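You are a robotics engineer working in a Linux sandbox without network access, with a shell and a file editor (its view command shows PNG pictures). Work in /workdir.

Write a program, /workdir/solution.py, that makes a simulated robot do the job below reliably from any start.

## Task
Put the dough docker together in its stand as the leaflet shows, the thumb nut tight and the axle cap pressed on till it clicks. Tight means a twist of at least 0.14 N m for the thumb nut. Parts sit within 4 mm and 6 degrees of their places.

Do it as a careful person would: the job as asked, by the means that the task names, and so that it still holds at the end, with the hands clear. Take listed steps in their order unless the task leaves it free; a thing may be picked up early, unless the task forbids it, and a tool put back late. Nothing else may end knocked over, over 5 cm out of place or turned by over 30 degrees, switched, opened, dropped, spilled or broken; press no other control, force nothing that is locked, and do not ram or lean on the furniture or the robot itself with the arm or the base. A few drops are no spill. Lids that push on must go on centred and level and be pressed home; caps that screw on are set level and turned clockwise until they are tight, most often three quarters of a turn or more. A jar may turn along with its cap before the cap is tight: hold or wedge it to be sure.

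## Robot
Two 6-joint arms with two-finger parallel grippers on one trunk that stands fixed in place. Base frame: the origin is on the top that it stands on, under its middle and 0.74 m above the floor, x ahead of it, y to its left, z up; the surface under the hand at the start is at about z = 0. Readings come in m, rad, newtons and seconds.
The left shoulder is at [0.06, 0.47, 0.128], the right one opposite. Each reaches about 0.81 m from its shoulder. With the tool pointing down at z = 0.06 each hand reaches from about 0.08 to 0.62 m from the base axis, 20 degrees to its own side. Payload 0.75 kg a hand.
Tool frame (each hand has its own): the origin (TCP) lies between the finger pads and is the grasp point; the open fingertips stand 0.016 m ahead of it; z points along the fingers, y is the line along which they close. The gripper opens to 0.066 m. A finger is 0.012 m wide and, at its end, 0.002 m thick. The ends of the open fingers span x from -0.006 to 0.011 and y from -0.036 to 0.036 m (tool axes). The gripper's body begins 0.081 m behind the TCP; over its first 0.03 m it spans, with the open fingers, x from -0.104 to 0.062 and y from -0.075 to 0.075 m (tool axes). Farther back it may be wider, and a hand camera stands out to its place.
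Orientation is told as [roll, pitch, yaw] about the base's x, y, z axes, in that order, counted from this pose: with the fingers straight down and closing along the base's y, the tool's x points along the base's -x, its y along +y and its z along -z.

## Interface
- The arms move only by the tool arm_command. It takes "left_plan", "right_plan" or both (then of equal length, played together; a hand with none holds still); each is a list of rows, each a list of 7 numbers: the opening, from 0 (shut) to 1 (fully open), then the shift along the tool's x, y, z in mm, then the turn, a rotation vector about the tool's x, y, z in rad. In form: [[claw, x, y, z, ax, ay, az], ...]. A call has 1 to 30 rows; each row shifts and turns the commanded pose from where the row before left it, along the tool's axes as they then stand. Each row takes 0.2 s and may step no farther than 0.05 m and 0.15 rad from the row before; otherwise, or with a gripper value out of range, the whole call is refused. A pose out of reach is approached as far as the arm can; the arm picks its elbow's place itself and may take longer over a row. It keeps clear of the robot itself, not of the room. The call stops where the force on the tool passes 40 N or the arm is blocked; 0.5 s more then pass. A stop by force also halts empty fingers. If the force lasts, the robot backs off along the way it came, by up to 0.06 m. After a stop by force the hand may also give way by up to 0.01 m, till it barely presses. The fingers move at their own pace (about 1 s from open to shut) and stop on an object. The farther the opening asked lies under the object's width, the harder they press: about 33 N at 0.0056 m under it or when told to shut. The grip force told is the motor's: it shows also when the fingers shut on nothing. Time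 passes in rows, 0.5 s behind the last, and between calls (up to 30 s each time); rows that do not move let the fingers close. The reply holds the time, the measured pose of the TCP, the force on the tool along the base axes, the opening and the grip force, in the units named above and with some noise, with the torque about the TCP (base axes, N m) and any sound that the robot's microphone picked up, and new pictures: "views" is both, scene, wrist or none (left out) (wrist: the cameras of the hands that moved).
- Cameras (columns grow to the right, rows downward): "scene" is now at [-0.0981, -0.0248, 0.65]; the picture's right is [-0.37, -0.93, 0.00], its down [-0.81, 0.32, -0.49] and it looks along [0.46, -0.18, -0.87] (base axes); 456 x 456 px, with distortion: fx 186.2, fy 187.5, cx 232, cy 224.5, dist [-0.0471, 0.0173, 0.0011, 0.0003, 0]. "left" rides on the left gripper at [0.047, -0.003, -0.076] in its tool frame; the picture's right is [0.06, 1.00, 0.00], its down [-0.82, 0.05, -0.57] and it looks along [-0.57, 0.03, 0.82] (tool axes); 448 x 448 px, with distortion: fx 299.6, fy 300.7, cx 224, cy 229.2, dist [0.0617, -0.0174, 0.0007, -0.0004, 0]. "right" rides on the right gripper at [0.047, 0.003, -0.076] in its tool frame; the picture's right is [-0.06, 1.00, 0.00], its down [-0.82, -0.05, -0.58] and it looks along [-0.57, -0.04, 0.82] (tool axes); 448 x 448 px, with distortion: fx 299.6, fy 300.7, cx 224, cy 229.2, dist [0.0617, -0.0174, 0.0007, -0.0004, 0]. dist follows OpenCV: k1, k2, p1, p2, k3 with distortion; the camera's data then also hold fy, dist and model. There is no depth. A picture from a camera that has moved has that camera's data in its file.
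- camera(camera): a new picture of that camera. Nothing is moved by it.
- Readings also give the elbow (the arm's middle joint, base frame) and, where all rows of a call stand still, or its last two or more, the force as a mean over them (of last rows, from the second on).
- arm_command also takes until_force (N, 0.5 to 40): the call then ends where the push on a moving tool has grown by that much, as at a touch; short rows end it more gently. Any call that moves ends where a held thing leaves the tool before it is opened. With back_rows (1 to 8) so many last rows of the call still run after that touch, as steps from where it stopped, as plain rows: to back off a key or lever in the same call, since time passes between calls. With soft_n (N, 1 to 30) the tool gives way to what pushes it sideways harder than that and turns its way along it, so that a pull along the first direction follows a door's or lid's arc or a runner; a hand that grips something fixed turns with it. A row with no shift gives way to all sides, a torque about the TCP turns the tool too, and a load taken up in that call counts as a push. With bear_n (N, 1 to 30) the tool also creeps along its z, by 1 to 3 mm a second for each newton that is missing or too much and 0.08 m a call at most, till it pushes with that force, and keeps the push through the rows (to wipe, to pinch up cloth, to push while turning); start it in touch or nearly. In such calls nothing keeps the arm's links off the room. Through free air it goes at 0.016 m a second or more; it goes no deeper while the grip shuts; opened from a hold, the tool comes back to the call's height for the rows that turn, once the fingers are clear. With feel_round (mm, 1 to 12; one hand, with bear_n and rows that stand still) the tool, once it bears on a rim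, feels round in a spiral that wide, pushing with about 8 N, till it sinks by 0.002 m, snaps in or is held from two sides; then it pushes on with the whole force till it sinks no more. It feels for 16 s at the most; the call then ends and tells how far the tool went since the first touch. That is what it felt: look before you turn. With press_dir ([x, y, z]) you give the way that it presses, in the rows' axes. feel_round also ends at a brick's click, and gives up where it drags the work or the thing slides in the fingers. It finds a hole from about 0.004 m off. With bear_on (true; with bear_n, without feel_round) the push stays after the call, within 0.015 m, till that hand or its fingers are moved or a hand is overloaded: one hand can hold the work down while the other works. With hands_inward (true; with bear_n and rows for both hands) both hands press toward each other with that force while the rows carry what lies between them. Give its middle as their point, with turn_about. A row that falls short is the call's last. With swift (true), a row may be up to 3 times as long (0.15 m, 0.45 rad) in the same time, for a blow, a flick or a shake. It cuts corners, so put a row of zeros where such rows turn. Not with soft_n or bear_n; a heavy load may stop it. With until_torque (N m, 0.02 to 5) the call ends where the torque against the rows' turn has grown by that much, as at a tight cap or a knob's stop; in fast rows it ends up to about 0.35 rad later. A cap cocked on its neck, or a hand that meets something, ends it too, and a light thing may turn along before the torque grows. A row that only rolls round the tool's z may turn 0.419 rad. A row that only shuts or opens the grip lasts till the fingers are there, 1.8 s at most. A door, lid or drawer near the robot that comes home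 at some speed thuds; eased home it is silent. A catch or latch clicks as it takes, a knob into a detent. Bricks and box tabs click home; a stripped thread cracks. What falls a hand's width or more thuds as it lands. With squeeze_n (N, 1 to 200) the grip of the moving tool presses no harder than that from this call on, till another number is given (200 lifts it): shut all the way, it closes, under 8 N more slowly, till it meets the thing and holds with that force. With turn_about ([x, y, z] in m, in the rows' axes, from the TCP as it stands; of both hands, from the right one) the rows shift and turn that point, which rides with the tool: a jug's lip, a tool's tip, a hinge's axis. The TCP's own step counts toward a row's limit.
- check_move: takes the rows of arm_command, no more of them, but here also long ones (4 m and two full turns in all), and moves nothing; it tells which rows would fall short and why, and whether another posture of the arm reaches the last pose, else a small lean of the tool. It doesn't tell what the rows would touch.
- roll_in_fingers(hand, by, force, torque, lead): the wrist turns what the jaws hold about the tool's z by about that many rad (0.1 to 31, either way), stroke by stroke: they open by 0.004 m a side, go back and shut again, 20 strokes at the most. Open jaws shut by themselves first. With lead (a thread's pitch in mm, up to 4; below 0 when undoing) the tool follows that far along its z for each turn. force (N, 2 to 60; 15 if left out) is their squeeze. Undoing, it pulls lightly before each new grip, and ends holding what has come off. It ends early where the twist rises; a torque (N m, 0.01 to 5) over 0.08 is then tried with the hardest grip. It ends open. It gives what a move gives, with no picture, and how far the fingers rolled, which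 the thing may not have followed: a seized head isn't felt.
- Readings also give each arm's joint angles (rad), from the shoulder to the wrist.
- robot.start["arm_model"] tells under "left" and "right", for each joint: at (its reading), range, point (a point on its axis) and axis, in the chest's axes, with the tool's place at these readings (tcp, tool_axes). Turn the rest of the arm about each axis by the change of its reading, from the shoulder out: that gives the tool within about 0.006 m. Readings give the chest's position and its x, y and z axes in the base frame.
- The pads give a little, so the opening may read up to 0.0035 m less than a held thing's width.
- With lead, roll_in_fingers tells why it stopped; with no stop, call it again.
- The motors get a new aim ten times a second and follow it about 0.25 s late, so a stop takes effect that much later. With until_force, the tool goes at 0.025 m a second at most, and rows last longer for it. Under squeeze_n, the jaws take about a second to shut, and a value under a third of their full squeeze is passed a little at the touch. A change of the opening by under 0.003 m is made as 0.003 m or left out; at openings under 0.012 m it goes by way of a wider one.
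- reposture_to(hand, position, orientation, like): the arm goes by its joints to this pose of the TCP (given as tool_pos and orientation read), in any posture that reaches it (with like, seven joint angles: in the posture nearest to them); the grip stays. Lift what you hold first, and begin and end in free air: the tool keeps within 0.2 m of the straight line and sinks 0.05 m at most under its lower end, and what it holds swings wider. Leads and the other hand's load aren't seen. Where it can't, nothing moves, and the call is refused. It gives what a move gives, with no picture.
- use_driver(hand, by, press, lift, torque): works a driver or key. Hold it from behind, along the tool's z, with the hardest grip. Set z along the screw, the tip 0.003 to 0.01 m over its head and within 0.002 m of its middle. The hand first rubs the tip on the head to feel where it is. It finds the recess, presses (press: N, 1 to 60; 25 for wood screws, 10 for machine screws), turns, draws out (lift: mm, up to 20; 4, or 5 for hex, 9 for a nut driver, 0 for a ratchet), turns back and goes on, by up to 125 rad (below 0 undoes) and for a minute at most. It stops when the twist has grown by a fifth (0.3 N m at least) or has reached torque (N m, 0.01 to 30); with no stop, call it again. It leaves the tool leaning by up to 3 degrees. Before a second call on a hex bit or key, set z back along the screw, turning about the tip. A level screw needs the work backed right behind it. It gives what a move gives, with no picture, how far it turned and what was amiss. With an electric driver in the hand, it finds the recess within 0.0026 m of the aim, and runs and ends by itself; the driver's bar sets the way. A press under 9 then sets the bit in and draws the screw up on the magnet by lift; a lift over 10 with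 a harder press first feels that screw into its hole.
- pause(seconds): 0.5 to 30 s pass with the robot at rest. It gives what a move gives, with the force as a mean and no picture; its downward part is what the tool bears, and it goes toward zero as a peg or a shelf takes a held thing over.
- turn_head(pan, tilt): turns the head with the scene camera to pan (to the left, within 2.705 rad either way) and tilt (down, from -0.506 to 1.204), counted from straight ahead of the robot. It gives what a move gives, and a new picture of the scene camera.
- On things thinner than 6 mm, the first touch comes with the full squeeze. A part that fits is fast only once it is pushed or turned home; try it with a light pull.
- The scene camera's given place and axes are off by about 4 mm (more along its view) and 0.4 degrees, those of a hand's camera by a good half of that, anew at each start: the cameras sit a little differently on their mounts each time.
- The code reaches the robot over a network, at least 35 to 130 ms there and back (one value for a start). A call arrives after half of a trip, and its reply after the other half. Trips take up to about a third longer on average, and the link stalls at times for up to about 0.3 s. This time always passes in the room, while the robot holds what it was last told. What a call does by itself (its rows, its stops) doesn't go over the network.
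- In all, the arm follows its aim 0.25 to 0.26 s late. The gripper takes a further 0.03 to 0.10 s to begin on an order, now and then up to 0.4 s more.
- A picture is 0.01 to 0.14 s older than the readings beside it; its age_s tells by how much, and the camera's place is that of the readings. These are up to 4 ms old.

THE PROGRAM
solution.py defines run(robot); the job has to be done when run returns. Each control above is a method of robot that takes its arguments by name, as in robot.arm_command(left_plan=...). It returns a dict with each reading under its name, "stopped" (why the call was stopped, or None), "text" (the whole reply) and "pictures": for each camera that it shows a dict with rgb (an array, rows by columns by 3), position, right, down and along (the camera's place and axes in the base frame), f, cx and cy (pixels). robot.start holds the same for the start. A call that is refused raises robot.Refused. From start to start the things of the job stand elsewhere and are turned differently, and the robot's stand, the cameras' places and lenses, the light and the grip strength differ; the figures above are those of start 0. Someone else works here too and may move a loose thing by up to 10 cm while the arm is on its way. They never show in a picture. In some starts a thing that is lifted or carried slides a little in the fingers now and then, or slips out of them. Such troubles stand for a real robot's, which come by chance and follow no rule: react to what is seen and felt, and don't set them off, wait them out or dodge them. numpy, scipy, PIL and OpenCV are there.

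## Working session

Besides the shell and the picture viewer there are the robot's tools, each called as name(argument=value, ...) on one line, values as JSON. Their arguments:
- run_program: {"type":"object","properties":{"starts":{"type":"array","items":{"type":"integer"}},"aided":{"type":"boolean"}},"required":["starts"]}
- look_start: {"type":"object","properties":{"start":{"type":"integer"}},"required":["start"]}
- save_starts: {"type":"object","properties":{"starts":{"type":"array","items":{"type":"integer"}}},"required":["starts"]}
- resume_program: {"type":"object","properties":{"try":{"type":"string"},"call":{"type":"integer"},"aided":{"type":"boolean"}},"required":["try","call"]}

Start 0 reads:
time: 0.0
left_tool_pos: [0.3961, 0.4697, 0.2046]
left_orientation: [0.001, 0.009, -0.005]
left_ft_force: [-0.3, 1.2, -0.3]
left_ft_torque: [0.0, 0.0, 0.01]
left_finger_gap: 0.066
left_grip_force: 0.2
left_joint angles: [0.002, -0.068, 0.0, 1.73, -0.002, 1.491, -0.003]
left_elbow: [0.099, 0.47, 0.431]
right_tool_pos: [0.3285, -0.4045, 0.343]
right_orientation: [-0.004, 0.009, 0.002]
right_ft_force: [-0.2, -0.3, -1.0]
right_ft_torque: [0.0, -0.04, 0.01]
right_finger_gap: 0.066
right_grip_force: 0.0
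right_joint angles: [0.239, -0.201, 0.0, 1.4, -0.002, 1.951, 0.237]
right_elbow: [0.0589, -0.4699, 0.434]
chest position: [-0.0001, -0.0001, 0.128]
chest axes: [[1.0, 0.0, 0.0], [0.0, 1.0, 0.0], [0.0, 0.0, 1.0]]
head pan, tilt: [-0.382, 1.054]
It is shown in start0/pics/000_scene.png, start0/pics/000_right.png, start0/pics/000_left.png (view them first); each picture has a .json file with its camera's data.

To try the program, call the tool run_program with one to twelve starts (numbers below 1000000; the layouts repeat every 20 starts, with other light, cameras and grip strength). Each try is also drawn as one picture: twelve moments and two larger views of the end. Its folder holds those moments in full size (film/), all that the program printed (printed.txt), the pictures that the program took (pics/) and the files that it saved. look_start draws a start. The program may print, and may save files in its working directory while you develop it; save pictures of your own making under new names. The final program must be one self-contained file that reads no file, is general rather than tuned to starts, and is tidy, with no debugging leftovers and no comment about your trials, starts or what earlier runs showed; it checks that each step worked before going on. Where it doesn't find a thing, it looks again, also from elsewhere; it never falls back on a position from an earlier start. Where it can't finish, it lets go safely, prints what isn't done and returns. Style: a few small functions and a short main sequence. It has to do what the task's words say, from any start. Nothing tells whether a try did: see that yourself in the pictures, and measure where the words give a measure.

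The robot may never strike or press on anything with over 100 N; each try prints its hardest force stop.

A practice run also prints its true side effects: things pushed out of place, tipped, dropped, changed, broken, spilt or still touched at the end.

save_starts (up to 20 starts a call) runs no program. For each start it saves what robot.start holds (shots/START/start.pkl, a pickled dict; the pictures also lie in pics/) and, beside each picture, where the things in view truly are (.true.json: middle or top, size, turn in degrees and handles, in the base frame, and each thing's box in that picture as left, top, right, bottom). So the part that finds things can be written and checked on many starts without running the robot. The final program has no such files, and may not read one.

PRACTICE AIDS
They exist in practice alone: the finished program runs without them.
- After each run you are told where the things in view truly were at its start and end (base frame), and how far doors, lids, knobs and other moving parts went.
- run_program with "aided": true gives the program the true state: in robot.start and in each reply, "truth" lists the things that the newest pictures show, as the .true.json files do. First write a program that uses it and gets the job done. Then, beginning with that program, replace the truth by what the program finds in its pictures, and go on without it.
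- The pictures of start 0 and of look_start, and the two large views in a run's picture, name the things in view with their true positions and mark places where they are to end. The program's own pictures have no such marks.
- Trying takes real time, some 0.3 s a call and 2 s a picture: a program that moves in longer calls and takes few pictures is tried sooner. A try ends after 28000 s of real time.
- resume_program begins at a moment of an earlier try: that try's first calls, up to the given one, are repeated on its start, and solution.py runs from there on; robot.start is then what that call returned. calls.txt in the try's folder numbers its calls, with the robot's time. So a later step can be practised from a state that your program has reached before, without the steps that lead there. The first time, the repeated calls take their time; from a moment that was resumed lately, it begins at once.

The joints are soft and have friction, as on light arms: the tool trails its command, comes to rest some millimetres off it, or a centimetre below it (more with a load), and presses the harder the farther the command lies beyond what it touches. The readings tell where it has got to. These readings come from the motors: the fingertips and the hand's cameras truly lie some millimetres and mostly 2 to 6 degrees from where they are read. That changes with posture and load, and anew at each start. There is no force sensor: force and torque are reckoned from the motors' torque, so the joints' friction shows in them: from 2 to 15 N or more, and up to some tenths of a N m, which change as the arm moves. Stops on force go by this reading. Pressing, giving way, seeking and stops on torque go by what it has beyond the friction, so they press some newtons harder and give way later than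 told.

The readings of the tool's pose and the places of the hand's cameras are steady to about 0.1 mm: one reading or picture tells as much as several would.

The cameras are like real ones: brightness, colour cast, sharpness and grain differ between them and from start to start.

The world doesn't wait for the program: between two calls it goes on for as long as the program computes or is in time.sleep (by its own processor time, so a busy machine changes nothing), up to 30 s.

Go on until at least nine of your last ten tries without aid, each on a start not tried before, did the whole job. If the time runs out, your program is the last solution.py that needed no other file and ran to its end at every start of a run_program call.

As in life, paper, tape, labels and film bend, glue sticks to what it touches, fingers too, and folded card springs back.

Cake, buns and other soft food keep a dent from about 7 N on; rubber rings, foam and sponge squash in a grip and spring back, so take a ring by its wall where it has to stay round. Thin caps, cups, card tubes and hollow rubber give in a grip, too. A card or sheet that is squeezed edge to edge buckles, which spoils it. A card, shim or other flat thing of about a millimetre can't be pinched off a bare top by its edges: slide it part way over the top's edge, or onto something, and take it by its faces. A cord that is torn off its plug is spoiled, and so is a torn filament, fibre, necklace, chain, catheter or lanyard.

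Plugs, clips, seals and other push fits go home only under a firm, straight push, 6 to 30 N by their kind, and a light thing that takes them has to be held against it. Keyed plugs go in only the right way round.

```bash
cd /workdir; ls -laR . | head -100; cat start0/pics/*.json
```

```text
.:
total 16
drwxr-xr-x  4 agent agent 4096 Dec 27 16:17 .
drwxr-xr-x 22 root  root  4096 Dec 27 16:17 ..
drwxr-xr-x  2 agent agent 4096 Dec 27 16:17 pics
drwxr-xr-x  3 agent agent 4096 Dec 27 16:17 start0

./pics:
total 8
drwxr-xr-x 2 agent agent 4096 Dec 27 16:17 .
drwxr-xr-x 4 agent agent 4096 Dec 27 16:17 ..

./start0:
total 12
drwxr-xr-x 3 agent agent 4096 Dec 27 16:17 .
drwxr-xr-x 4 agent agent 4096 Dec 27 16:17 ..
drwxr-xr-x 2 agent agent 4096 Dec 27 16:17 pics

./start0/pics:
total 792
drwxr-xr-x 2 agent agent   4096 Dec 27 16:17 .
drwxr-xr-x 3 agent agent   4096 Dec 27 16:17 ..
-rw-r--r-- 1 agent agent    275 Jan  1  1970 000_left.json
-rw-r--r-- 1 agent agent 198808 Jan  1  1970 000_left.png
-rw-r--r-- 1 agent agent    280 Jan  1  1970 000_right.json
-rw-r--r-- 1 agent agent 241757 Jan  1  1970 000_right.png
-rw-r--r-- 1 agent agent    277 Jan  1  1970 000_scene.json
-rw-r--r-- 1 agent agent 341868 Jan  1  1970 000_scene.png
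{"position": [0.3487, 0.4671, 0.2808], "right": [-0.0543, 0.9985, 0.001], "down": [0.8232, 0.0442, 0.5661], "along": [0.5652, 0.0315, -0.8244], "f": 299.6, "cx": 224.0, "cy": 229.2, "fy": 300.7, "dist": [0.0617, -0.0174, 0.0007, -0.0004, 0], "model": "radial", "age_s": 0.12}{"position": [0.2841, -0.4026, 0.4184], "right": [0.0598, 0.9982, -0.0053], "down": [0.8225, -0.0462, 0.5669], "along": [0.5657, -0.0382, -0.8238], "f": 299.6, "cx": 224.0, "cy": 229.2, "fy": 300.7, "dist": [0.0617, -0.0174, 0.0007, -0.0004, 0], "model": "radial", "age_s": 0.117}{"position": [-0.0981, -0.0248, 0.65], "right": [-0.3723, -0.9281, 0.0], "down": [-0.8073, 0.3239, -0.4934], "along": [0.4579, -0.1837, -0.8698], "f": 186.2, "cx": 232.0, "cy": 224.5, "fy": 187.5, "dist": [-0.0471, 0.0173, 0.0011, 0.0003, 0], "model": "radial", "age_s": 0.117}
```

View /workdir/start0/pics/000_scene.png

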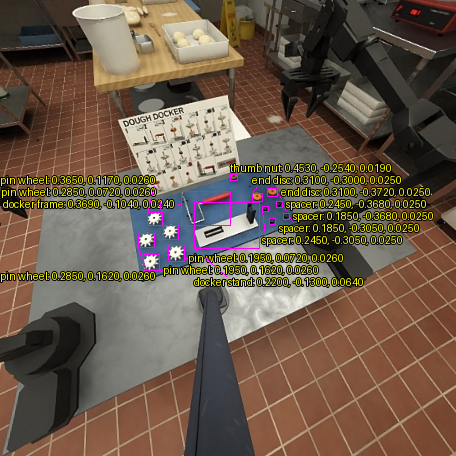

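View /workdir/start0/pics/000_right.png

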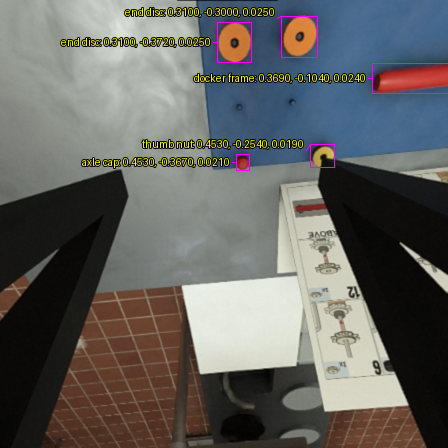

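View /workdir/start0/pics/000_left.png

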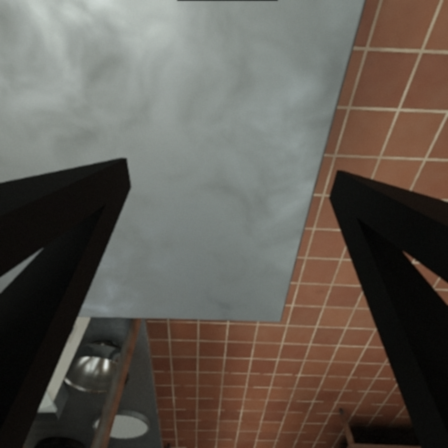

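save_starts(starts=[0,1,2,3,4,5,6,7,8,9,10,11,12,13,14,15,16,17,18,19])

```text
shots/0: start.pkl, pics/000_scene.true.json, pics/000_right.true.json, pics/000_left.true.json
shots/1: start.pkl, pics/000_scene.true.json, pics/000_right.true.json, pics/000_left.true.json
shots/2: start.pkl, pics/000_scene.true.json, pics/000_right.true.json, pics/000_left.true.json
shots/3: start.pkl, pics/000_scene.true.json, pics/000_right.true.json, pics/000_left.true.json
shots/4: start.pkl, pics/000_scene.true.json, pics/000_right.true.json, pics/000_left.true.json
shots/5: start.pkl, pics/000_scene.true.json, pics/000_right.true.json, pics/000_left.true.json
shots/6: start.pkl, pics/000_scene.true.json, pics/000_right.true.json, pics/000_left.true.json
shots/7: start.pkl, pics/000_scene.true.json, pics/000_right.true.json, pics/000_left.true.json
shots/8: start.pkl, pics/000_scene.true.json, pics/000_right.true.json, pics/000_left.true.json
shots/9: start.pkl, pics/000_scene.true.json, pics/000_right.true.json, pics/000_left.true.json
shots/10: start.pkl, pics/000_scene.true.json, pics/000_right.true.json, pics/000_left.true.json
shots/11: start.pkl, pics/000_scene.true.json, pics/000_right.true.json, pics/000_left.true.json
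shots/12: start.pkl, pics/000_scene.true.json, pics/000_right.true.json, pics/000_left.true.json
shots/13: start.pkl, pics/000_scene.true.json, pics/000_right.true.json, pics/000_left.true.json
shots/14: start.pkl, pics/000_scene.true.json, pics/000_right.true.json, pics/000_left.true.json
shots/15: start.pkl, pics/000_scene.true.json, pics/000_right.true.json, pics/000_left.true.json
shots/16: start.pkl, pics/000_scene.true.json, pics/000_right.true.json, pics/000_left.true.json
shots/17: start.pkl, pics/000_scene.true.json, pics/000_right.true.json, pics/000_left.true.json
shots/18: start.pkl, pics/000_scene.true.json, pics/000_right.true.json, pics/000_left.true.json
shots/19: start.pkl, pics/000_scene.true.json, pics/000_right.true.json, pics/000_left.true.json
```

look_start(start=1)

```text
time: 0.0
left_tool_pos: [0.3966, 0.4706, 0.2915]
left_orientation: [0.0, 0.009, 0.0]
left_ft_force: [-0.3, -0.9, -0.7]
left_ft_torque: [-0.02, -0.1, 0.01]
left_finger_gap: 0.066
left_grip_force: 0.1
left_joint angles: [-0.002, -0.049, 0.0, 1.417, 0.0, 1.784, -0.003]
left_elbow: [0.105, 0.47, 0.4311]
right_tool_pos: [0.3443, -0.3902, 0.2948]
right_orientation: [-0.004, 0.005, 0.0]
right_ft_force: [-0.6, 0.8, -0.2]
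right_ft_torque: [0.0, 0.01, 0.0]
right_finger_gap: 0.066
right_grip_force: 0.0
right_joint angles: [0.276, -0.187, 0.0, 1.553, -0.002, 1.782, 0.274]
right_elbow: [0.063, -0.4688, 0.434]
chest position: [-0.0, 0.0, 0.1282]
chest axes: [[1.0, 0.0, 0.0], [0.0, 1.0, 0.0], [0.0, 0.0, 1.0]]
head pan, tilt: [-0.155, 0.974]
pictures: runs/002_start1/pics/000_scene.png, runs/002_start1/pics/000_right.png, runs/002_start1/pics/000_left.png
```

```bash
cd /workdir; ls -R shots/0 runs; cat shots/0/pics/000_scene.true.json; echo; python3 -c "
import pickle
s=pickle.load(open('shots/0/start.pkl','rb'))
for k,v in s.items():
    if k=='pictures':
        for c,p in v.items(): print(c,{a:(b if a!='rgb' else b.shape) for a,b in p.items()})
    else: print(k,repr(v))
"; nproc; free -g; python3 -V; pip list 2>/dev/null
```

```text
runs:
002_start1

runs/002_start1:
pics

runs/002_start1/pics:
000_left.json
000_left.png
000_right.json
000_right.png
000_scene.json
000_scene.png

shots/0:
pics
start.pkl

shots/0/pics:
000_left.json
000_left.png
000_left.true.json
000_right.json
000_right.png
000_right.true.json
000_scene.json
000_scene.png
000_scene.true.json
{"time_s": 0.0, "things": [{"name": "docker frame", "centre": [0.369, -0.104, 0.024], "size": [0.194, 0.024, 0.172], "yaw": -90.0, "tilt": 90, "foot_top_z": [0.012, 0.036], "box": [181, 191, 230, 225]}, {"name": "end disc", "centre": [0.31, -0.3, 0.025], "size": [0.036, 0.034, 0.01], "yaw": -90.0, "tilt": 0, "foot_top_z": [0.02, 0.03], "box": [252, 193, 262, 201]}, {"name": "pin wheel", "centre": [0.195, 0.162, 0.026], "size": [0.057, 0.055, 0.012], "yaw": -90.0, "tilt": 0, "foot_top_z": [0.02, 0.032], "box": [143, 254, 159, 270]}, {"name": "spacer", "centre": [0.185, -0.305, 0.025], "size": [0.022, 0.021, 0.01], "yaw": -90.0, "tilt":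 0, "foot_top_z": [0.02, 0.03], "box": [269, 218, 275, 224]}, {"name": "pin wheel", "centre": [0.195, 0.072, 0.026], "size": [0.057, 0.055, 0.012], "yaw": -90.0, "tilt": 0, "foot_top_z": [0.02, 0.032], "box": [168, 245, 184, 261]}, {"name": "spacer", "centre": [0.185, -0.368, 0.025], "size": [0.022, 0.021, 0.01], "yaw": -90.0, "tilt": 0, "foot_top_z": [0.02, 0.03], "box": [283, 213, 289, 219]}, {"name": "pin wheel", "centre": [0.285, 0.162, 0.026], "size": [0.057, 0.055, 0.012], "yaw": -90.0, "tilt": 0, "foot_top_z": [0.02, 0.032], "box": [138, 233, 154, 247]}, {"name": "spacer", "centre": [0.245, -0.305, 0.025], "size": [0.022, 0.021, 0.01], "yaw": -90.0, "tilt": 0, "foot_top_z": [0.02, 0.03], "box": [262, 206, 268, 211]}, {"name": "pin wheel", "centre": [0.285, 0.072, 0.026], "size": [0.057, 0.055, 0.012], "yaw": -90.0, "tilt": 0, "foot_top_z": [0.02, 0.032], "box": [163, 225, 178, 239]}, {"name": "spacer", "centre": [0.245, -0.368, 0.025], "size": [0.022, 0.021, 0.01], "yaw": -90.0, "tilt": 0, "foot_top_z": [0.02, 0.03], "box": [276, 201, 282, 207]}, {"name": "pin wheel", "centre": [0.365, 0.117, 0.026], "size": [0.057, 0.055, 0.012], "yaw": -90.0, "tilt": 0, "foot_top_z": [0.02, 0.032], "box": [147, 212, 162, 225]}, {"name": "end disc", "centre": [0.31, -0.372, 0.025], "size": [0.036, 0.034, 0.01], "yaw": -90.0, "tilt": 0, "foot_top_z": [0.02, 0.03], "box": [267, 188, 277, 196]}, {"name": "thumb nut", "centre": [0.453, -0.254, 0.019], "size": [0.03, 0.029, 0.014], "yaw": 156.0, "tilt": 0, "foot_top_z": [0.012, 0.026], "box": [230, 174, 237, 180]}, {"name": "axle cap", "centre": [0.453, -0.367, 0.021], "size": [0.018, 0.018, 0.017], "yaw": 170.0, "tilt": 0, "foot_top_z": [0.012, 0.029]}, {"name": "docker stand", "centre": [0.22, -0.13, 0.064], "size": [0.236, 0.072, 0.104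], "yaw": -90.0, "tilt": 0, "foot_top_z": [0.012, 0.116], "box": [194, 202, 259, 248]}]}
stopped None
text 'time: 0.0\nleft_tool_pos: [0.3961, 0.4697, 0.2046]\nleft_orientation: [0.001, 0.009, -0.005]\nleft_ft_force: [-0.3, 1.2, -0.3]\nleft_ft_torque: [0.0, 0.0, 0.01]\nleft_finger_gap: 0.066\nleft_grip_force: 0.2\nleft_joint angles: [0.002, -0.068, 0.0, 1.73, -0.002, 1.491, -0.003]\nleft_elbow: [0.099, 0.47, 0.431]\nright_tool_pos: [0.3285, -0.4045, 0.343]\nright_orientation: [-0.004, 0.009, 0.002]\nright_ft_force: [-0.2, -0.3, -1.0]\nright_ft_torque: [0.0, -0.04, 0.01]\nright_finger_gap: 0.066\nright_grip_force: 0.0\nright_joint angles: [0.239, -0.201, 0.0, 1.4, -0.002, 1.951, 0.237]\nright_elbow: [0.0589, -0.4699, 0.434]\nchest position: [-0.0001, -0.0001, 0.128]\nchest axes: [[1.0, 0.0, 0.0], [0.0, 1.0, 0.0], [0.0, 0.0, 1.0]]\nhead pan, tilt: [-0.382, 1.054]'
time 0.0
left_tool_pos [0.3961, 0.4697, 0.2046]
left_orientation [0.001, 0.009, -0.005]
left_ft_force [-0.3, 1.2, -0.3]
left_ft_torque [0.0, 0.0, 0.01]
left_finger_gap 0.066
left_grip_force 0.2
left_joint angles [0.002, -0.068, 0.0, 1.73, -0.002, 1.491, -0.003]
left_elbow [0.099, 0.47, 0.431]
right_tool_pos [0.3285, -0.4045, 0.343]
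right_orientation [-0.004, 0.009, 0.002]
right_ft_force [-0.2, -0.3, -1.0]
right_ft_torque [0.0, -0.04, 0.01]
right_finger_gap 0.066
right_grip_force 0.0
right_joint angles [0.239, -0.201, 0.0, 1.4, -0.002, 1.951, 0.237]
right_elbow [0.0589, -0.4699, 0.434]
chest position [-0.0001, -0.0001, 0.128]
chest axes [[1.0, 0.0, 0.0], [0.0, 1.0, 0.0], [0.0, 0.0, 1.0]]
head pan, tilt [-0.382, 1.054]
scene {'position': array([-0.0981, -0.0248,  0.65  ]), 'right': array([-0.3723, -0.9281,  0.    ]), 'down': array([-0.8073,  0.3239, -0.4934]), 'along': array([ 0.4579, -0.1837, -0.8698]), 'f': 186.2, 'cx': 232.0, 'cy': 224.5, 'fy': 187.5, 'dist': array([-0.0471,  0.0173,  0.0011,  0.0003,  0.    ]), 'model': 'radial', 'age_s': 0.117, 'rgb': (456, 456, 3)}
right {'position': array([ 0.2841, -0.4026,  0.4184]), 'right': array([ 0.0598,  0.9982, -0.0053]), 'down': array([ 0.8225, -0.0462,  0.5669]), 'along': array([ 0.5657, -0.0382, -0.8238]), 'f': 299.6, 'cx': 224.0, 'cy': 229.2, 'fy': 300.7, 'dist': array([ 0.0617, -0.0174,  0.0007, -0.0004,  0.    ]), 'model': 'radial', 'age_s': 0.117, 'rgb': (448, 448, 3)}
left {'position': array([0.3487, 0.4671, 0.2808]), 'right': array([-0.0543,  0.9985,  0.001 ]), 'down': array([0.8232, 0.0442, 0.5661]), 'along': array([ 0.5652,  0.0315, -0.8244]), 'f': 299.6, 'cx': 224.0, 'cy': 229.2, 'fy': 300.7, 'dist': array([ 0.0617, -0.0174,  0.0007, -0.0004,  0.    ]), 'model': 'radial', 'age_s': 0.12, 'rgb': (448, 448, 3)}
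arm_model {'left': {'at': [0.00192, -0.06737, 0.0, 1.72875, -0.0014, 1.49016, -0.00349], 'range': [[-3.05433, 3.05433], [-1.81514, 1.22173], [0.0, 0.0], [0.03491, 3.10669], [-3.05433, 3.05433], [-1.8326, 2.19911], [-3.05433, 3.05433]], 'point': [[0.06, 0.47, -0.048], [0.06, 0.47, 0.0], [0.06, 0.47, 0.0], [0.0992, 0.4699, 0.3034], [0.2984, 0.4696, 0.2853], [0.398, 0.4694, 0.2762], [0.3969, 0.4695, 0.1715]], 'axis': [[0.0, 0.0, -1.0], [0.0019, 1.0, 0.0], [0.0, 0.0, 0.0], [0.0019, 1.0, 0.0], [-0.9959, 0.0018, 0.0905], [0.002, 1.0, 0.0014], [0.0099, -0.0014, 1.0]], 'slides': [False, False, False, False, False, False, False], 'tcp': [0.3961, 0.4697, 0.0765], 'tool_axes': [[-0.9999, 0.0047, 0.0091], [0.0047, 1.0, 0.0014], [-0.0091, 0.0014, -1.0]]}, 'right': {'at': [0.23981, -0.20019, 0.0, 1.3994, -0.00175, 1.95198, 0.23754], 'range': [[-3.05433, 3.05433], [-1.81514, 1.22173], [0.0, 0.0], [0.03491, 3.10669], [-3.05433, 3.05433], [-1.8326, 2.19911], [-3.05433, 3.05433]], 'point': [[0.06, -0.47, -0.048], [0.06, -0.47, 0.0], [0.06, -0.47, 0.0], [0.0588, -0.4703, 0.3059], [0.2398, -0.426, 0.3785], [0.3303, -0.4039, 0.4148], [0.3293, -0.4043, 0.31]], 'axis': [[0.0, 0.0, 1.0], [-0.2376, 0.9714, 0.0], [0.0, 0.0, 0.0], [-0.2376, 0.9714, 0.0], [0.9051, 0.2214, 0.363], [-0.237, 0.9715, -0.0016], [-0.009, -0.0038, -1.0]], 'slides': [False, False, False, False, False, False, False], 'tcp': [0.3286, -0.4047, 0.2151], 'tool_axes': [[-1.0, -0.0009, 0.0082], [-0.0009, 1.0, -0.0038], [-0.0082, -0.0038, -1.0]]}}
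2
               total        used        free      shared  buff/cache   available
Mem:               3           0           3           0           0           3
Swap:              0           0           0
Python 3.13.15
```

View /workdir/runs/002_start1/pics/000_scene.png

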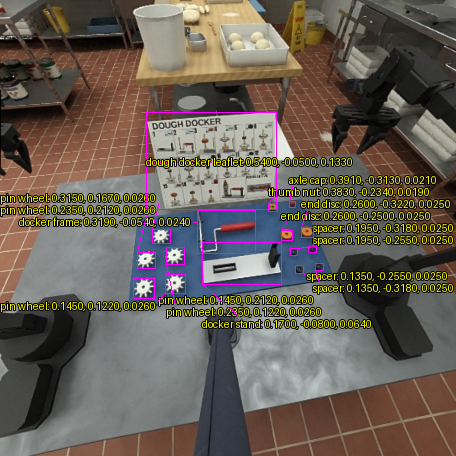

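```bash
cd /workdir; mkdir -p tmp; python3 -c "
import json,pickle,numpy as np
from PIL import Image
ims=[]
for i in range(20):
    s=pickle.load(open(f'shots/{i}/start.pkl','rb'))
    th={}
    for c in ['scene','right','left']:
        for t in json.load(open(f'shots/{i}/pics/000_{c}.true.json'))['things']:
            th[(t['name'],tuple(t['centre']))]=t
    print(i,s['head pan, tilt'],s['pictures']['scene']['position'],round(s['pictures']['scene']['f']),s['pictures']['scene']['rgb'].shape,s['pictures']['right']['f'],s['left_tool_pos'],s['right_tool_pos'])
    for k in sorted(th):
        t=th[k]
        if t['name'] in ('docker frame','docker stand','thumb nut','axle cap','dough docker leaflet') or 1: print('    ',t['name'],t['centre'],t['yaw'],end=';')
    print()
    ims.append(s['pictures']['scene']['rgb'])
W=Image.new('RGB',(5*380,4*300))
for i,a in enumerate(ims):
    W.paste(Image.fromarray(a).crop((110,90,350,310)).resize((380,300),Image.LANCZOS),((i%5)*380,(i//5)*300))
W.save('tmp/all.png')
" | cut -c1-900; python3 -c "import cv2,scipy,numpy,PIL;print(cv2.__version__,scipy.__version__,numpy.__version__,PIL.__version__)"; python3 -c "import matplotlib"
```

```text
0 [-0.382, 1.054] [-0.0981 -0.0248  0.65  ] 186 (456, 456, 3) 299.6 [0.3961, 0.4697, 0.2046] [0.3285, -0.4045, 0.343]
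     axle cap [0.453, -0.367, 0.021] 170.0;     docker frame [0.369, -0.104, 0.024] -90.0;     docker stand [0.22, -0.13, 0.064] -90.0;     end disc [0.31, -0.372, 0.025] -90.0;     end disc [0.31, -0.3, 0.025] -90.0;     pin wheel [0.195, 0.072, 0.026] -90.0;     pin wheel [0.195, 0.162, 0.026] -90.0;     pin wheel [0.285, 0.072, 0.026] -90.0;     pin wheel [0.285, 0.162, 0.026] -90.0;     pin wheel [0.365, 0.117, 0.026] -90.0;     spacer [0.185, -0.368, 0.025] -90.0;     spacer [0.185, -0.305, 0.025] -90.0;     spacer [0.245, -0.368, 0.025] -90.0;     spacer [0.245, -0.305, 0.025] -90.0;     thumb nut [0.453, -0.254, 0.019] 156.0;
1 [-0.155, 0.974] [-0.0889 -0.0111  0.6556] 219 (456, 456, 3) 299.6 [0.3966, 0.4706, 0.2915] [0.3443, -0.3902, 0.2948]
     axle cap [0.391, -0.313, 0.021] 108.0;     docker frame [0.319, -0.054, 0.024] -90.0;     docker stand [0.17, -0.08, 0.064] -90.0;     dough docker leaflet [0.54, -0.05, 0.133] -91.0;     end disc [0.26, -0.322, 0.025] -90.0;     end disc [0.26, -0.25, 0.025] -90.0;     pin wheel [0.145, 0.122, 0.026] -90.0;     pin wheel [0.145, 0.212, 0.026] -90.0;     pin wheel [0.235, 0.122, 0.026] -90.0;     pin wheel [0.235, 0.212, 0.026] -90.0;     pin wheel [0.315, 0.167, 0.026] -90.0;     spacer [0.135, -0.318, 0.025] -90.0;     spacer [0.135, -0.255, 0.025] -90.0;     spacer [0.195, -0.318, 0.025] -90.0;     spacer [0.195, -0.255, 0.025] -90.0;     thumb nut [0.383, -0.234, 0.019] 124.0;
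2 [-0.094, 0.977] [-0.0885 -0.0068  0.6554] 226 (456, 456, 3) 299.6 [0.3956, 0.4708, 0.2046] [0.2761, -0.379, 0.3165]
     axle cap [0.401, -0.296, 0.021] -129.0;     docker drying board [0.255, -0.05, 0.014] -90.0;     docker frame [0.319, -0.054, 0.024] -90.0;     docker stand [0.17, -0.08, 0.064] -90.0;     end disc [0.26, -0.322, 0.025] -90.0;     end disc [0.26, -0.25, 0.025] -90.0;     pin wheel [0.145, 0.122, 0.026] -90.0;     pin wheel [0.145, 0.212, 0.026] -90.0;     pin wheel [0.235, 0.122, 0.026] -90.0;     pin wheel [0.235, 0.212, 0.026] -90.0;     pin wheel [0.315, 0.167, 0.026] -90.0;     spacer [0.135, -0.318, 0.025] -90.0;     spacer [0.135, -0.255, 0.025] -90.0;     spacer [0.195, -0.318, 0.025] -90.0;     spacer [0.195, -0.255, 0.025] -90.0;     thumb nut [0.323, -0.2, 0.019] 69.0;
3 [-0.288, 0.874] [-0.0855 -0.0221  0.6631] 223 (456, 456, 3) 299.6 [0.3958, 0.4707, 0.2047] [0.3157, -0.4001, 0.3367]
     axle cap [0.516, -0.367, 0.009] 98.0;     docker drying board [0.305, -0.1, 0.014] -90.0;     docker frame [0.369, -0.104, 0.024] -90.0;     docker stand [0.22, -0.13, 0.064] -90.0;     end disc [0.31, -0.372, 0.025] -90.0;     end disc [0.31, -0.3, 0.025] -90.0;     pin wheel [0.195, 0.072, 0.026] -90.0;     pin wheel [0.195, 0.162, 0.026] -90.0;     pin wheel [0.285, 0.072, 0.026] -90.0;     pin wheel [0.285, 0.162, 0.026] -90.0;     pin wheel [0.365, 0.117, 0.026] -90.0;     spacer [0.185, -0.368, 0.025] -90.0;     spacer [0.185, -0.305, 0.025] -90.0;     spacer [0.245, -0.368, 0.025] -90.0;     spacer [0.245, -0.305, 0.025] -90.0;     thumb nut [0.365, -0.288, 0.019] -83.0;
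4 [-0.229, 0.984] [-0.0905 -0.0162  0.6548] 203 (456, 456, 3) 299.6 [0.3967, 0.4696, 0.2581] [0.3368, -0.3564, 0.2619]
     axle cap [0.44, -0.375, 0.021] 40.0;     docker drying board [0.305, -0.1, 0.014] -90.0;     docker frame [0.369, -0.104, 0.024] -90.0;     docker stand [0.22, -0.13, 0.064] -90.0;     end disc [0.31, -0.372, 0.025] -90.0;     end disc [0.31, -0.3, 0.025] -90.0;     pin wheel [0.195, 0.072, 0.026] -90.0;     pin wheel [0.195, 0.162, 0.026] -90.0;     pin wheel [0.285, 0.072, 0.026] -90.0;     pin wheel [0.285, 0.162, 0.026] -90.0;     pin wheel [0.365, 0.117, 0.026] -90.0;     spacer [0.185, -0.368, 0.025] -90.0;     spacer [0.185, -0.305, 0.025] -90.0;     spacer [0.245, -0.368, 0.025] -90.0;     spacer [0.245, -0.305, 0.025] -90.0;     thumb nut [0.451, -0.277, 0.019] -152.0;
5 [-0.079, 0.988] [-0.0892 -0.0056  0.6546] 245 (456, 456, 3) 299.6 [0.395, 0.4711, 0.2041] [0.3416, -0.4851, 0.3446]
     axle cap [0.306, -0.355, 0.021] 23.0;     docker frame [0.319, -0.054, 0.024] -90.0;     end disc [0.26, -0.322, 0.025] -90.0;     end disc [0.26, -0.25, 0.025] -90.0;     pin wheel [0.145, 0.122, 0.026] -90.0;     pin wheel [0.145, 0.212, 0.026] -90.0;     pin wheel [0.235, 0.122, 0.026] -90.0;     pin wheel [0.235, 0.212, 0.026] -90.0;     pin wheel [0.315, 0.167, 0.026] -90.0;     spacer [0.135, -0.318, 0.025] -90.0;     spacer [0.135, -0.255, 0.025] -90.0;     spacer [0.195, -0.318, 0.025] -90.0;     spacer [0.195, -0.255, 0.025] -90.0;     thumb nut [0.353, -0.243, 0.019] -172.0;
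6 [-0.094, 0.974] [-0.0884 -0.0067  0.6556] 211 (456, 456, 3) 299.6 [0.3953, 0.4708, 0.2045] [0.3135, -0.3312, 0.3391]
     axle cap [0.445, -0.267, 0.01] -164.0;     docker frame [0.319, -0.054, 0.024] -90.0;     docker stand [0.17, -0.08, 0.064] -90.0;     dough docker leaflet [0.545, -0.05, 0.133] -90.0;     end disc [0.26, -0.322, 0.025] -90.0;     end disc [0.26, -0.25, 0.025] -90.0;     pin wheel [0.145, 0.122, 0.026] -90.0;     pin wheel [0.145, 0.212, 0.026] -90.0;     pin wheel [0.235, 0.122, 0.026] -90.0;     pin wheel [0.235, 0.212, 0.026] -90.0;     pin wheel [0.315, 0.167, 0.026] -90.0;     spacer [0.135, -0.318, 0.025] -90.0;     spacer [0.135, -0.255, 0.025] -90.0;     spacer [0.195, -0.318, 0.025] -90.0;     spacer [0.195, -0.255, 0.025] -90.0;     thumb nut [0.335, -0.184, 0.019] -32.0;
7 [-0.077, 1.103] [-0.0967 -0.0049  0.6469] 242 (456, 456, 3) 299.6 [0.3953, 0.4701, 0.2044] [0.3073, -0.4351, 0.3431]
     axle cap [0.373, -0.338, 0.021] -21.0;     docker frame [0.319, -0.054, 0.024] -90.0;     end disc [0.26, -0.322, 0.025] -90.0;     end disc [0.26, -0.25, 0.025] -90.0;     pin wheel [0.145, 0.122, 0.026] -90.0;     pin wheel [0.145, 0.212, 0.026] -90.0;     pin wheel [0.235, 0.122, 0.026] -90.0;     pin wheel [0.235, 0.212, 0.026] -90.0;     pin wheel [0.315, 0.167, 0.026] -90.0;     spacer [0.135, -0.318, 0.025] -90.0;     spacer [0.135, -0.255, 0.025] -90.0;     spacer [0.195, -0.318, 0.025] -90.0;     spacer [0.195, -0.255, 0.025] -90.0;     thumb nut [0.406, -0.195, 0.019] -39.0;
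8 [-0.073, 1.045] [-0.0929 -0.0049  0.6505] 244 (456, 456, 3) 299.6 [0.3971, 0.4707, 0.2958] [0.3247, -0.3377, 0.3]
     axle cap [0.365, -0.414, 0.009] 178.0;     docker drying board [0.255, -0.05, 0.014] -90.0;     docker frame [0.319, -0.054, 0.024] -90.0;     docker stand [0.17, -0.08, 0.064] -90.0;     end disc [0.26, -0.322, 0.025] -90.0;     end disc [0.26, -0.25, 0.025] -90.0;     pin wheel [0.145, 0.122, 0.026] -90.0;     pin wheel [0.145, 0.212, 0.026] -90.0;     pin wheel [0.235, 0.122, 0.026] -90.0;     pin wheel [0.235, 0.212, 0.026] -90.0;     pin wheel [0.315, 0.167, 0.026] -90.0;     spacer [0.135, -0.318, 0.025] -90.0;     spacer [0.135, -0.255, 0.025] -90.0;     spacer [0.195, -0.318, 0.025] -90.0;     spacer [0.195, -0.255, 0.025] -90.0;     thumb nut [0.322, -0.231, 0.019] -34.0;
9 [-0.103, 0.948] [-0.0868 -0.0076  0.6575] 227 (456, 456, 3) 299.6 [0.3957, 0.4704, 0.2046] [0.3551, -0.4004, 0.3194]
     axle cap [0.349, -0.395, 0.009] 161.0;     docker frame [0.319, -0.054, 0.024] -90.0;     end disc [0.26, -0.322, 0.025] -90.0;     end disc [0.26, -0.25, 0.025] -90.0;     pin wheel [0.145, 0.122, 0.026] -90.0;     pin wheel [0.145, 0.212, 0.026] -90.0;     pin wheel [0.235, 0.122, 0.026] -90.0;     pin wheel [0.235, 0.212, 0.026] -90.0;     pin wheel [0.315, 0.167, 0.026] -90.0;     spacer [0.135, -0.318, 0.025] -90.0;     spacer [0.135, -0.255, 0.025] -90.0;     spacer [0.195, -0.318, 0.025] -90.0;     spacer [0.195, -0.255, 0.025] -90.0;     thumb nut [0.394, -0.265, 0.019] -68.0;
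10 [-0.058, 1.141] [-0.0995 -0.0036  0.6444] 231 (456, 456, 3) 299.6 [0.3958, 0.4707, 0.2054] [0.2852, -0.4141, 0.3606]
     axle cap [0.44, -0.216, 0.01] -21.0;     docker frame [0.319, -0.054, 0.024] -90.0;     end disc [0.26, -0.322, 0.025] -90.0;     end disc [0.26, -0.25, 0.025] -90.0;     pin wheel [0.145, 0.122, 0.026] -90.0;     pin wheel [0.145, 0.212, 0.026] -90.0;     pin wheel [0.235, 0.122, 0.026] -90.0;     pin wheel [0.235, 0.212, 0.026] -90.0;     pin wheel [0.315, 0.167, 0.026] -90.0;     spacer [0.135, -0.318, 0.025] -90.0;     spacer [0.135, -0.255, 0.025] -90.0;     spacer [0.195, -0.318, 0.025] -90.0;     spacer [0.195, -0.255, 0.025] -90.0;     thumb nut [0.338, -0.266, 0.019] -46.0;
11 [-0.168, 1.183] [-0.1032 -0.0096  0.642 ] 192 (456, 456, 3) 299.6 [0.3959, 0.4696, 0.2049] [0.2672, -0.3222, 0.3647]
     axle cap [0.38, -0.358, 0.021] 158.0;     docker frame [0.319, -0.054, 0.024] -90.0;     docker stand [0.17, -0.08, 0.064] -90.0;     end disc [0.26, -0.322, 0.025] -90.0;     end disc [0.26, -0.25, 0.025] -90.0;     pin wheel [0.145, 0.122, 0.026] -90.0;     pin wheel [0.145, 0.212, 0.026] -90.0;     pin wheel [0.235, 0.122, 0.026] -90.0;     pin wheel [0.235, 0.212, 0.026] -90.0;     pin wheel [0.315, 0.167, 0.026] -90.0;     spacer [0.135, -0.318, 0.025] -90.0;     spacer [0.135, -0.255, 0.025] -90.0;     spacer [0.195, -0.318, 0.025] -90.0;     spacer [0.195, -0.255, 0.025] -90.0;     thumb nut [0.34, -0.193, 0.019] -107.0;
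12 [-0.157, 1.049] [-0.0938 -0.0106  0.6503] 214 (456, 456, 3) 299.6 [0.2898, 0.013, 0.2315] [0.384, -0.4569, 0.3074]
     axle cap [0.416, -0.327, 0.021] 45.0;     docker drying board [0.305, -0.05, 0.014] -90.0;     docker frame [0.369, -0.054, 0.024] -90.0;     docker stand [0.22, -0.08, 0.064] -90.0;     end disc [0.31, -0.322, 0.025] -90.0;     end disc [0.31, -0.25, 0.025] -90.0;     pin wheel [0.195, 0.122, 0.026] -90.0;     pin wheel [0.195, 0.212, 0.026] -90.0;     pin wheel [0.285, 0.122, 0.026] -90.0;     pin wheel [0.285, 0.212, 0.026] -90.0;     pin wheel [0.365, 0.167, 0.026] -90.0;     spacer [0.185, -0.318, 0.025] -90.0;     spacer [0.185, -0.255, 0.025] -90.0;     spacer [0.245, -0.318, 0.025] -90.0;     spacer [0.245, -0.255, 0.025] -90.0;     thumb nut [0.369, -0.22, 0.019] -144.0;
13 [-0.271, 0.965] [-0.0902 -0.0194  0.6563] 189 (456, 456, 3) 299.6 [0.3956, 0.4697, 0.2049] [0.2682, -0.3218, 0.3608]
     axle cap [0.303, -0.297, 0.021] 16.0;     docker drying board [0.255, -0.05, 0.014] -90.0;     docker frame [0.319, -0.054, 0.024] -90.0;     docker stand [0.17, -0.08, 0.064] -90.0;     end disc [0.26, -0.322, 0.025] -90.0;     end disc [0.26, -0.25, 0.025] -90.0;     pin wheel [0.145, 0.122, 0.026] -90.0;     pin wheel [0.145, 0.212, 0.026] -90.0;     pin wheel [0.235, 0.122, 0.026] -90.0;     pin wheel [0.235, 0.212, 0.026] -90.0;     pin wheel [0.315, 0.167, 0.026] -90.0;     spacer [0.135, -0.318, 0.025] -90.0;     spacer [0.135, -0.255, 0.025] -90.0;     spacer [0.195, -0.318, 0.025] -90.0;     spacer [0.195, -0.255, 0.025] -90.0;     thumb nut [0.239, -0.188, 0.019] 21.0;
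14 [-0.278, 1.093] [-0.0982 -0.0176  0.6475] 245 (456, 456, 3) 299.6 [0.3961, 0.4702, 0.2047] [0.2828, -0.3085, 0.3348]
     axle cap [0.325, -0.429, 0.009] 3.0;     docker drying board [0.305, -0.1, 0.014] -90.0;     docker frame [0.369, -0.104, 0.024] -90.0;     docker stand [0.22, -0.13, 0.064] -90.0;     end disc [0.31, -0.372, 0.025] -90.0;     end disc [0.31, -0.3, 0.025] -90.0;     pin wheel [0.195, 0.072, 0.026] -90.0;     pin wheel [0.195, 0.162, 0.026] -90.0;     pin wheel [0.285, 0.072, 0.026] -90.0;     pin wheel [0.285, 0.162, 0.026] -90.0;     pin wheel [0.365, 0.117, 0.026] -90.0;     spacer [0.185, -0.368, 0.025] -90.0;     spacer [0.185, -0.305, 0.025] -90.0;     spacer [0.245, -0.368, 0.025] -90.0;     spacer [0.245, -0.305, 0.025] -90.0;     thumb nut [0.394, -0.234, 0.019] 41.0;
15 [-0.082, 0.916] [-0.0849 -0.0063  0.6598] 219 (456, 456, 3) 299.6 [0.3955, 0.4696, 0.2045] [0.3002, -0.4137, 0.333]
     axle cap [0.344, -0.358, 0.021] -21.0;     docker frame [0.319, -0.054, 0.024] -90.0;     end disc [0.26, -0.322, 0.025] -90.0;     end disc [0.26, -0.25, 0.025] -90.0;     pin wheel [0.145, 0.122, 0.026] -90.0;     pin wheel [0.145, 0.212, 0.026] -90.0;     pin wheel [0.235, 0.122, 0.026] -90.0;     pin wheel [0.235, 0.212, 0.026] -90.0;     pin wheel [0.315, 0.167, 0.026] -90.0;     spacer [0.135, -0.318, 0.025] -90.0;     spacer [0.135, -0.255, 0.025] -90.0;     spacer [0.195, -0.318, 0.025] -90.0;     spacer [0.195, -0.255, 0.025] -90.0;     thumb nut [0.265, -0.194, 0.019] -164.0;
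16 [-0.178, 1.175] [-0.1026 -0.0104  0.6425] 220 (456, 456, 3) 299.6 [0.2897, 0.0013, 0.2305] [0.3046, -0.3281, 0.2983]
     axle cap [0.346, -0.348, 0.021] -132.0;     docker drying board [0.255, -0.05, 0.014] -90.0;     docker frame [0.319, -0.054, 0.024] -90.0;     docker stand [0.17, -0.08, 0.064] -90.0;     end disc [0.26, -0.322, 0.025] -90.0;     end disc [0.26, -0.25, 0.025] -90.0;     pin wheel [0.145, 0.122, 0.026] -90.0;     pin wheel [0.145, 0.212, 0.026] -90.0;     pin wheel [0.235, 0.122, 0.026] -90.0;     pin wheel [0.235, 0.212, 0.026] -90.0;     pin wheel [0.315, 0.167, 0.026] -90.0;     spacer [0.135, -0.318, 0.025] -90.0;     spacer [0.135, -0.255, 0.025] -90.0;     spacer [0.195, -0.318, 0.025] -90.0;     spacer [0.195, -0.255, 0.025] -90.0;     thumb nut [0.318, -0.2, 0.019] -117.0;
17 [-0.106, 1.038] [-0.0926 -0.0072  0.651 ] 236 (456, 456, 3) 299.6 [0.2901, 0.0063, 0.2313] [0.284, -0.3622, 0.2944]
     axle cap [0.37, -0.335, 0.021] -19.0;     docker drying board [0.255, -0.05, 0.014] -90.0;     docker frame [0.319, -0.054, 0.024] -90.0;     docker stand [0.17, -0.08, 0.064] -90.0;     end disc [0.26, -0.322, 0.025] -90.0;     end disc [0.26, -0.25, 0.025] -90.0;     pin wheel [0.145, 0.122, 0.026] -90.0;     pin wheel [0.145, 0.212, 0.026] -90.0;     pin wheel [0.235, 0.122, 0.026] -90.0;     pin wheel [0.235, 0.212, 0.026] -90.0;     pin wheel [0.315, 0.167, 0.026] -90.0;     spacer [0.135, -0.318, 0.025] -90.0;     spacer [0.135, -0.255, 0.025] -90.0;     spacer [0.195, -0.318, 0.025] -90.0;     spacer [0.195, -0.255, 0.025] -90.0;     thumb nut [0.399, -0.185, 0.019] 125.0;
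18 [-0.131, 0.988] [-0.0895 -0.0094  0.6546] 240 (456, 456, 3) 299.6 [0.3966, 0.4703, 0.2786] [0.3153, -0.4227, 0.2835]
     axle cap [0.372, -0.317, 0.021] 123.0;     docker frame [0.319, -0.054, 0.024] -90.0;     docker stand [0.17, -0.08, 0.064] -90.0;     end disc [0.26, -0.322, 0.025] -90.0;     end disc [0.26, -0.25, 0.025] -90.0;     pin wheel [0.145, 0.122, 0.026] -90.0;     pin wheel [0.145, 0.212, 0.026] -90.0;     pin wheel [0.235, 0.122, 0.026] -90.0;     pin wheel [0.235, 0.212, 0.026] -90.0;     pin wheel [0.315, 0.167, 0.026] -90.0;     spacer [0.135, -0.318, 0.025] -90.0;     spacer [0.135, -0.255, 0.025] -90.0;     spacer [0.195, -0.318, 0.025] -90.0;     spacer [0.195, -0.255, 0.025] -90.0;     thumb nut [0.406, -0.268, 0.019] 18.0;
19 [-0.099, 0.96] [-0.0875 -0.0073  0.6566] 233 (456, 456, 3) 299.6 [0.3967, 0.4703, 0.2838] [0.3265, -0.3781, 0.2877]
     axle cap [0.209, -0.357, 0.021] -119.0;     docker drying board [0.255, -0.05, 0.014] -90.0;     docker frame [0.319, -0.054, 0.024] -90.0;     docker stand [0.17, -0.08, 0.064] -90.0;     end disc [0.26, -0.322, 0.025] -90.0;     end disc [0.26, -0.25, 0.025] -90.0;     pin wheel [0.145, 0.122, 0.026] -90.0;     pin wheel [0.145, 0.212, 0.026] -90.0;     pin wheel [0.235, 0.122, 0.026] -90.0;     pin wheel [0.235, 0.212, 0.026] -90.0;     pin wheel [0.315, 0.167, 0.026] -90.0;     spacer [0.135, -0.318, 0.025] -90.0;     spacer [0.135, -0.255, 0.025] -90.0;     spacer [0.195, -0.318, 0.025] -90.0;     spacer [0.195, -0.255, 0.025] -90.0;     thumb nut [0.398, -0.26, 0.019] 25.0;
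4.12.0 1.16.1 2.3.5 12.3.0Traceback (most recent call last):
  File "<string>", line 1, in <module>
    import matplotlib
ModuleNotFoundError: No module named 'matplotlib'
```

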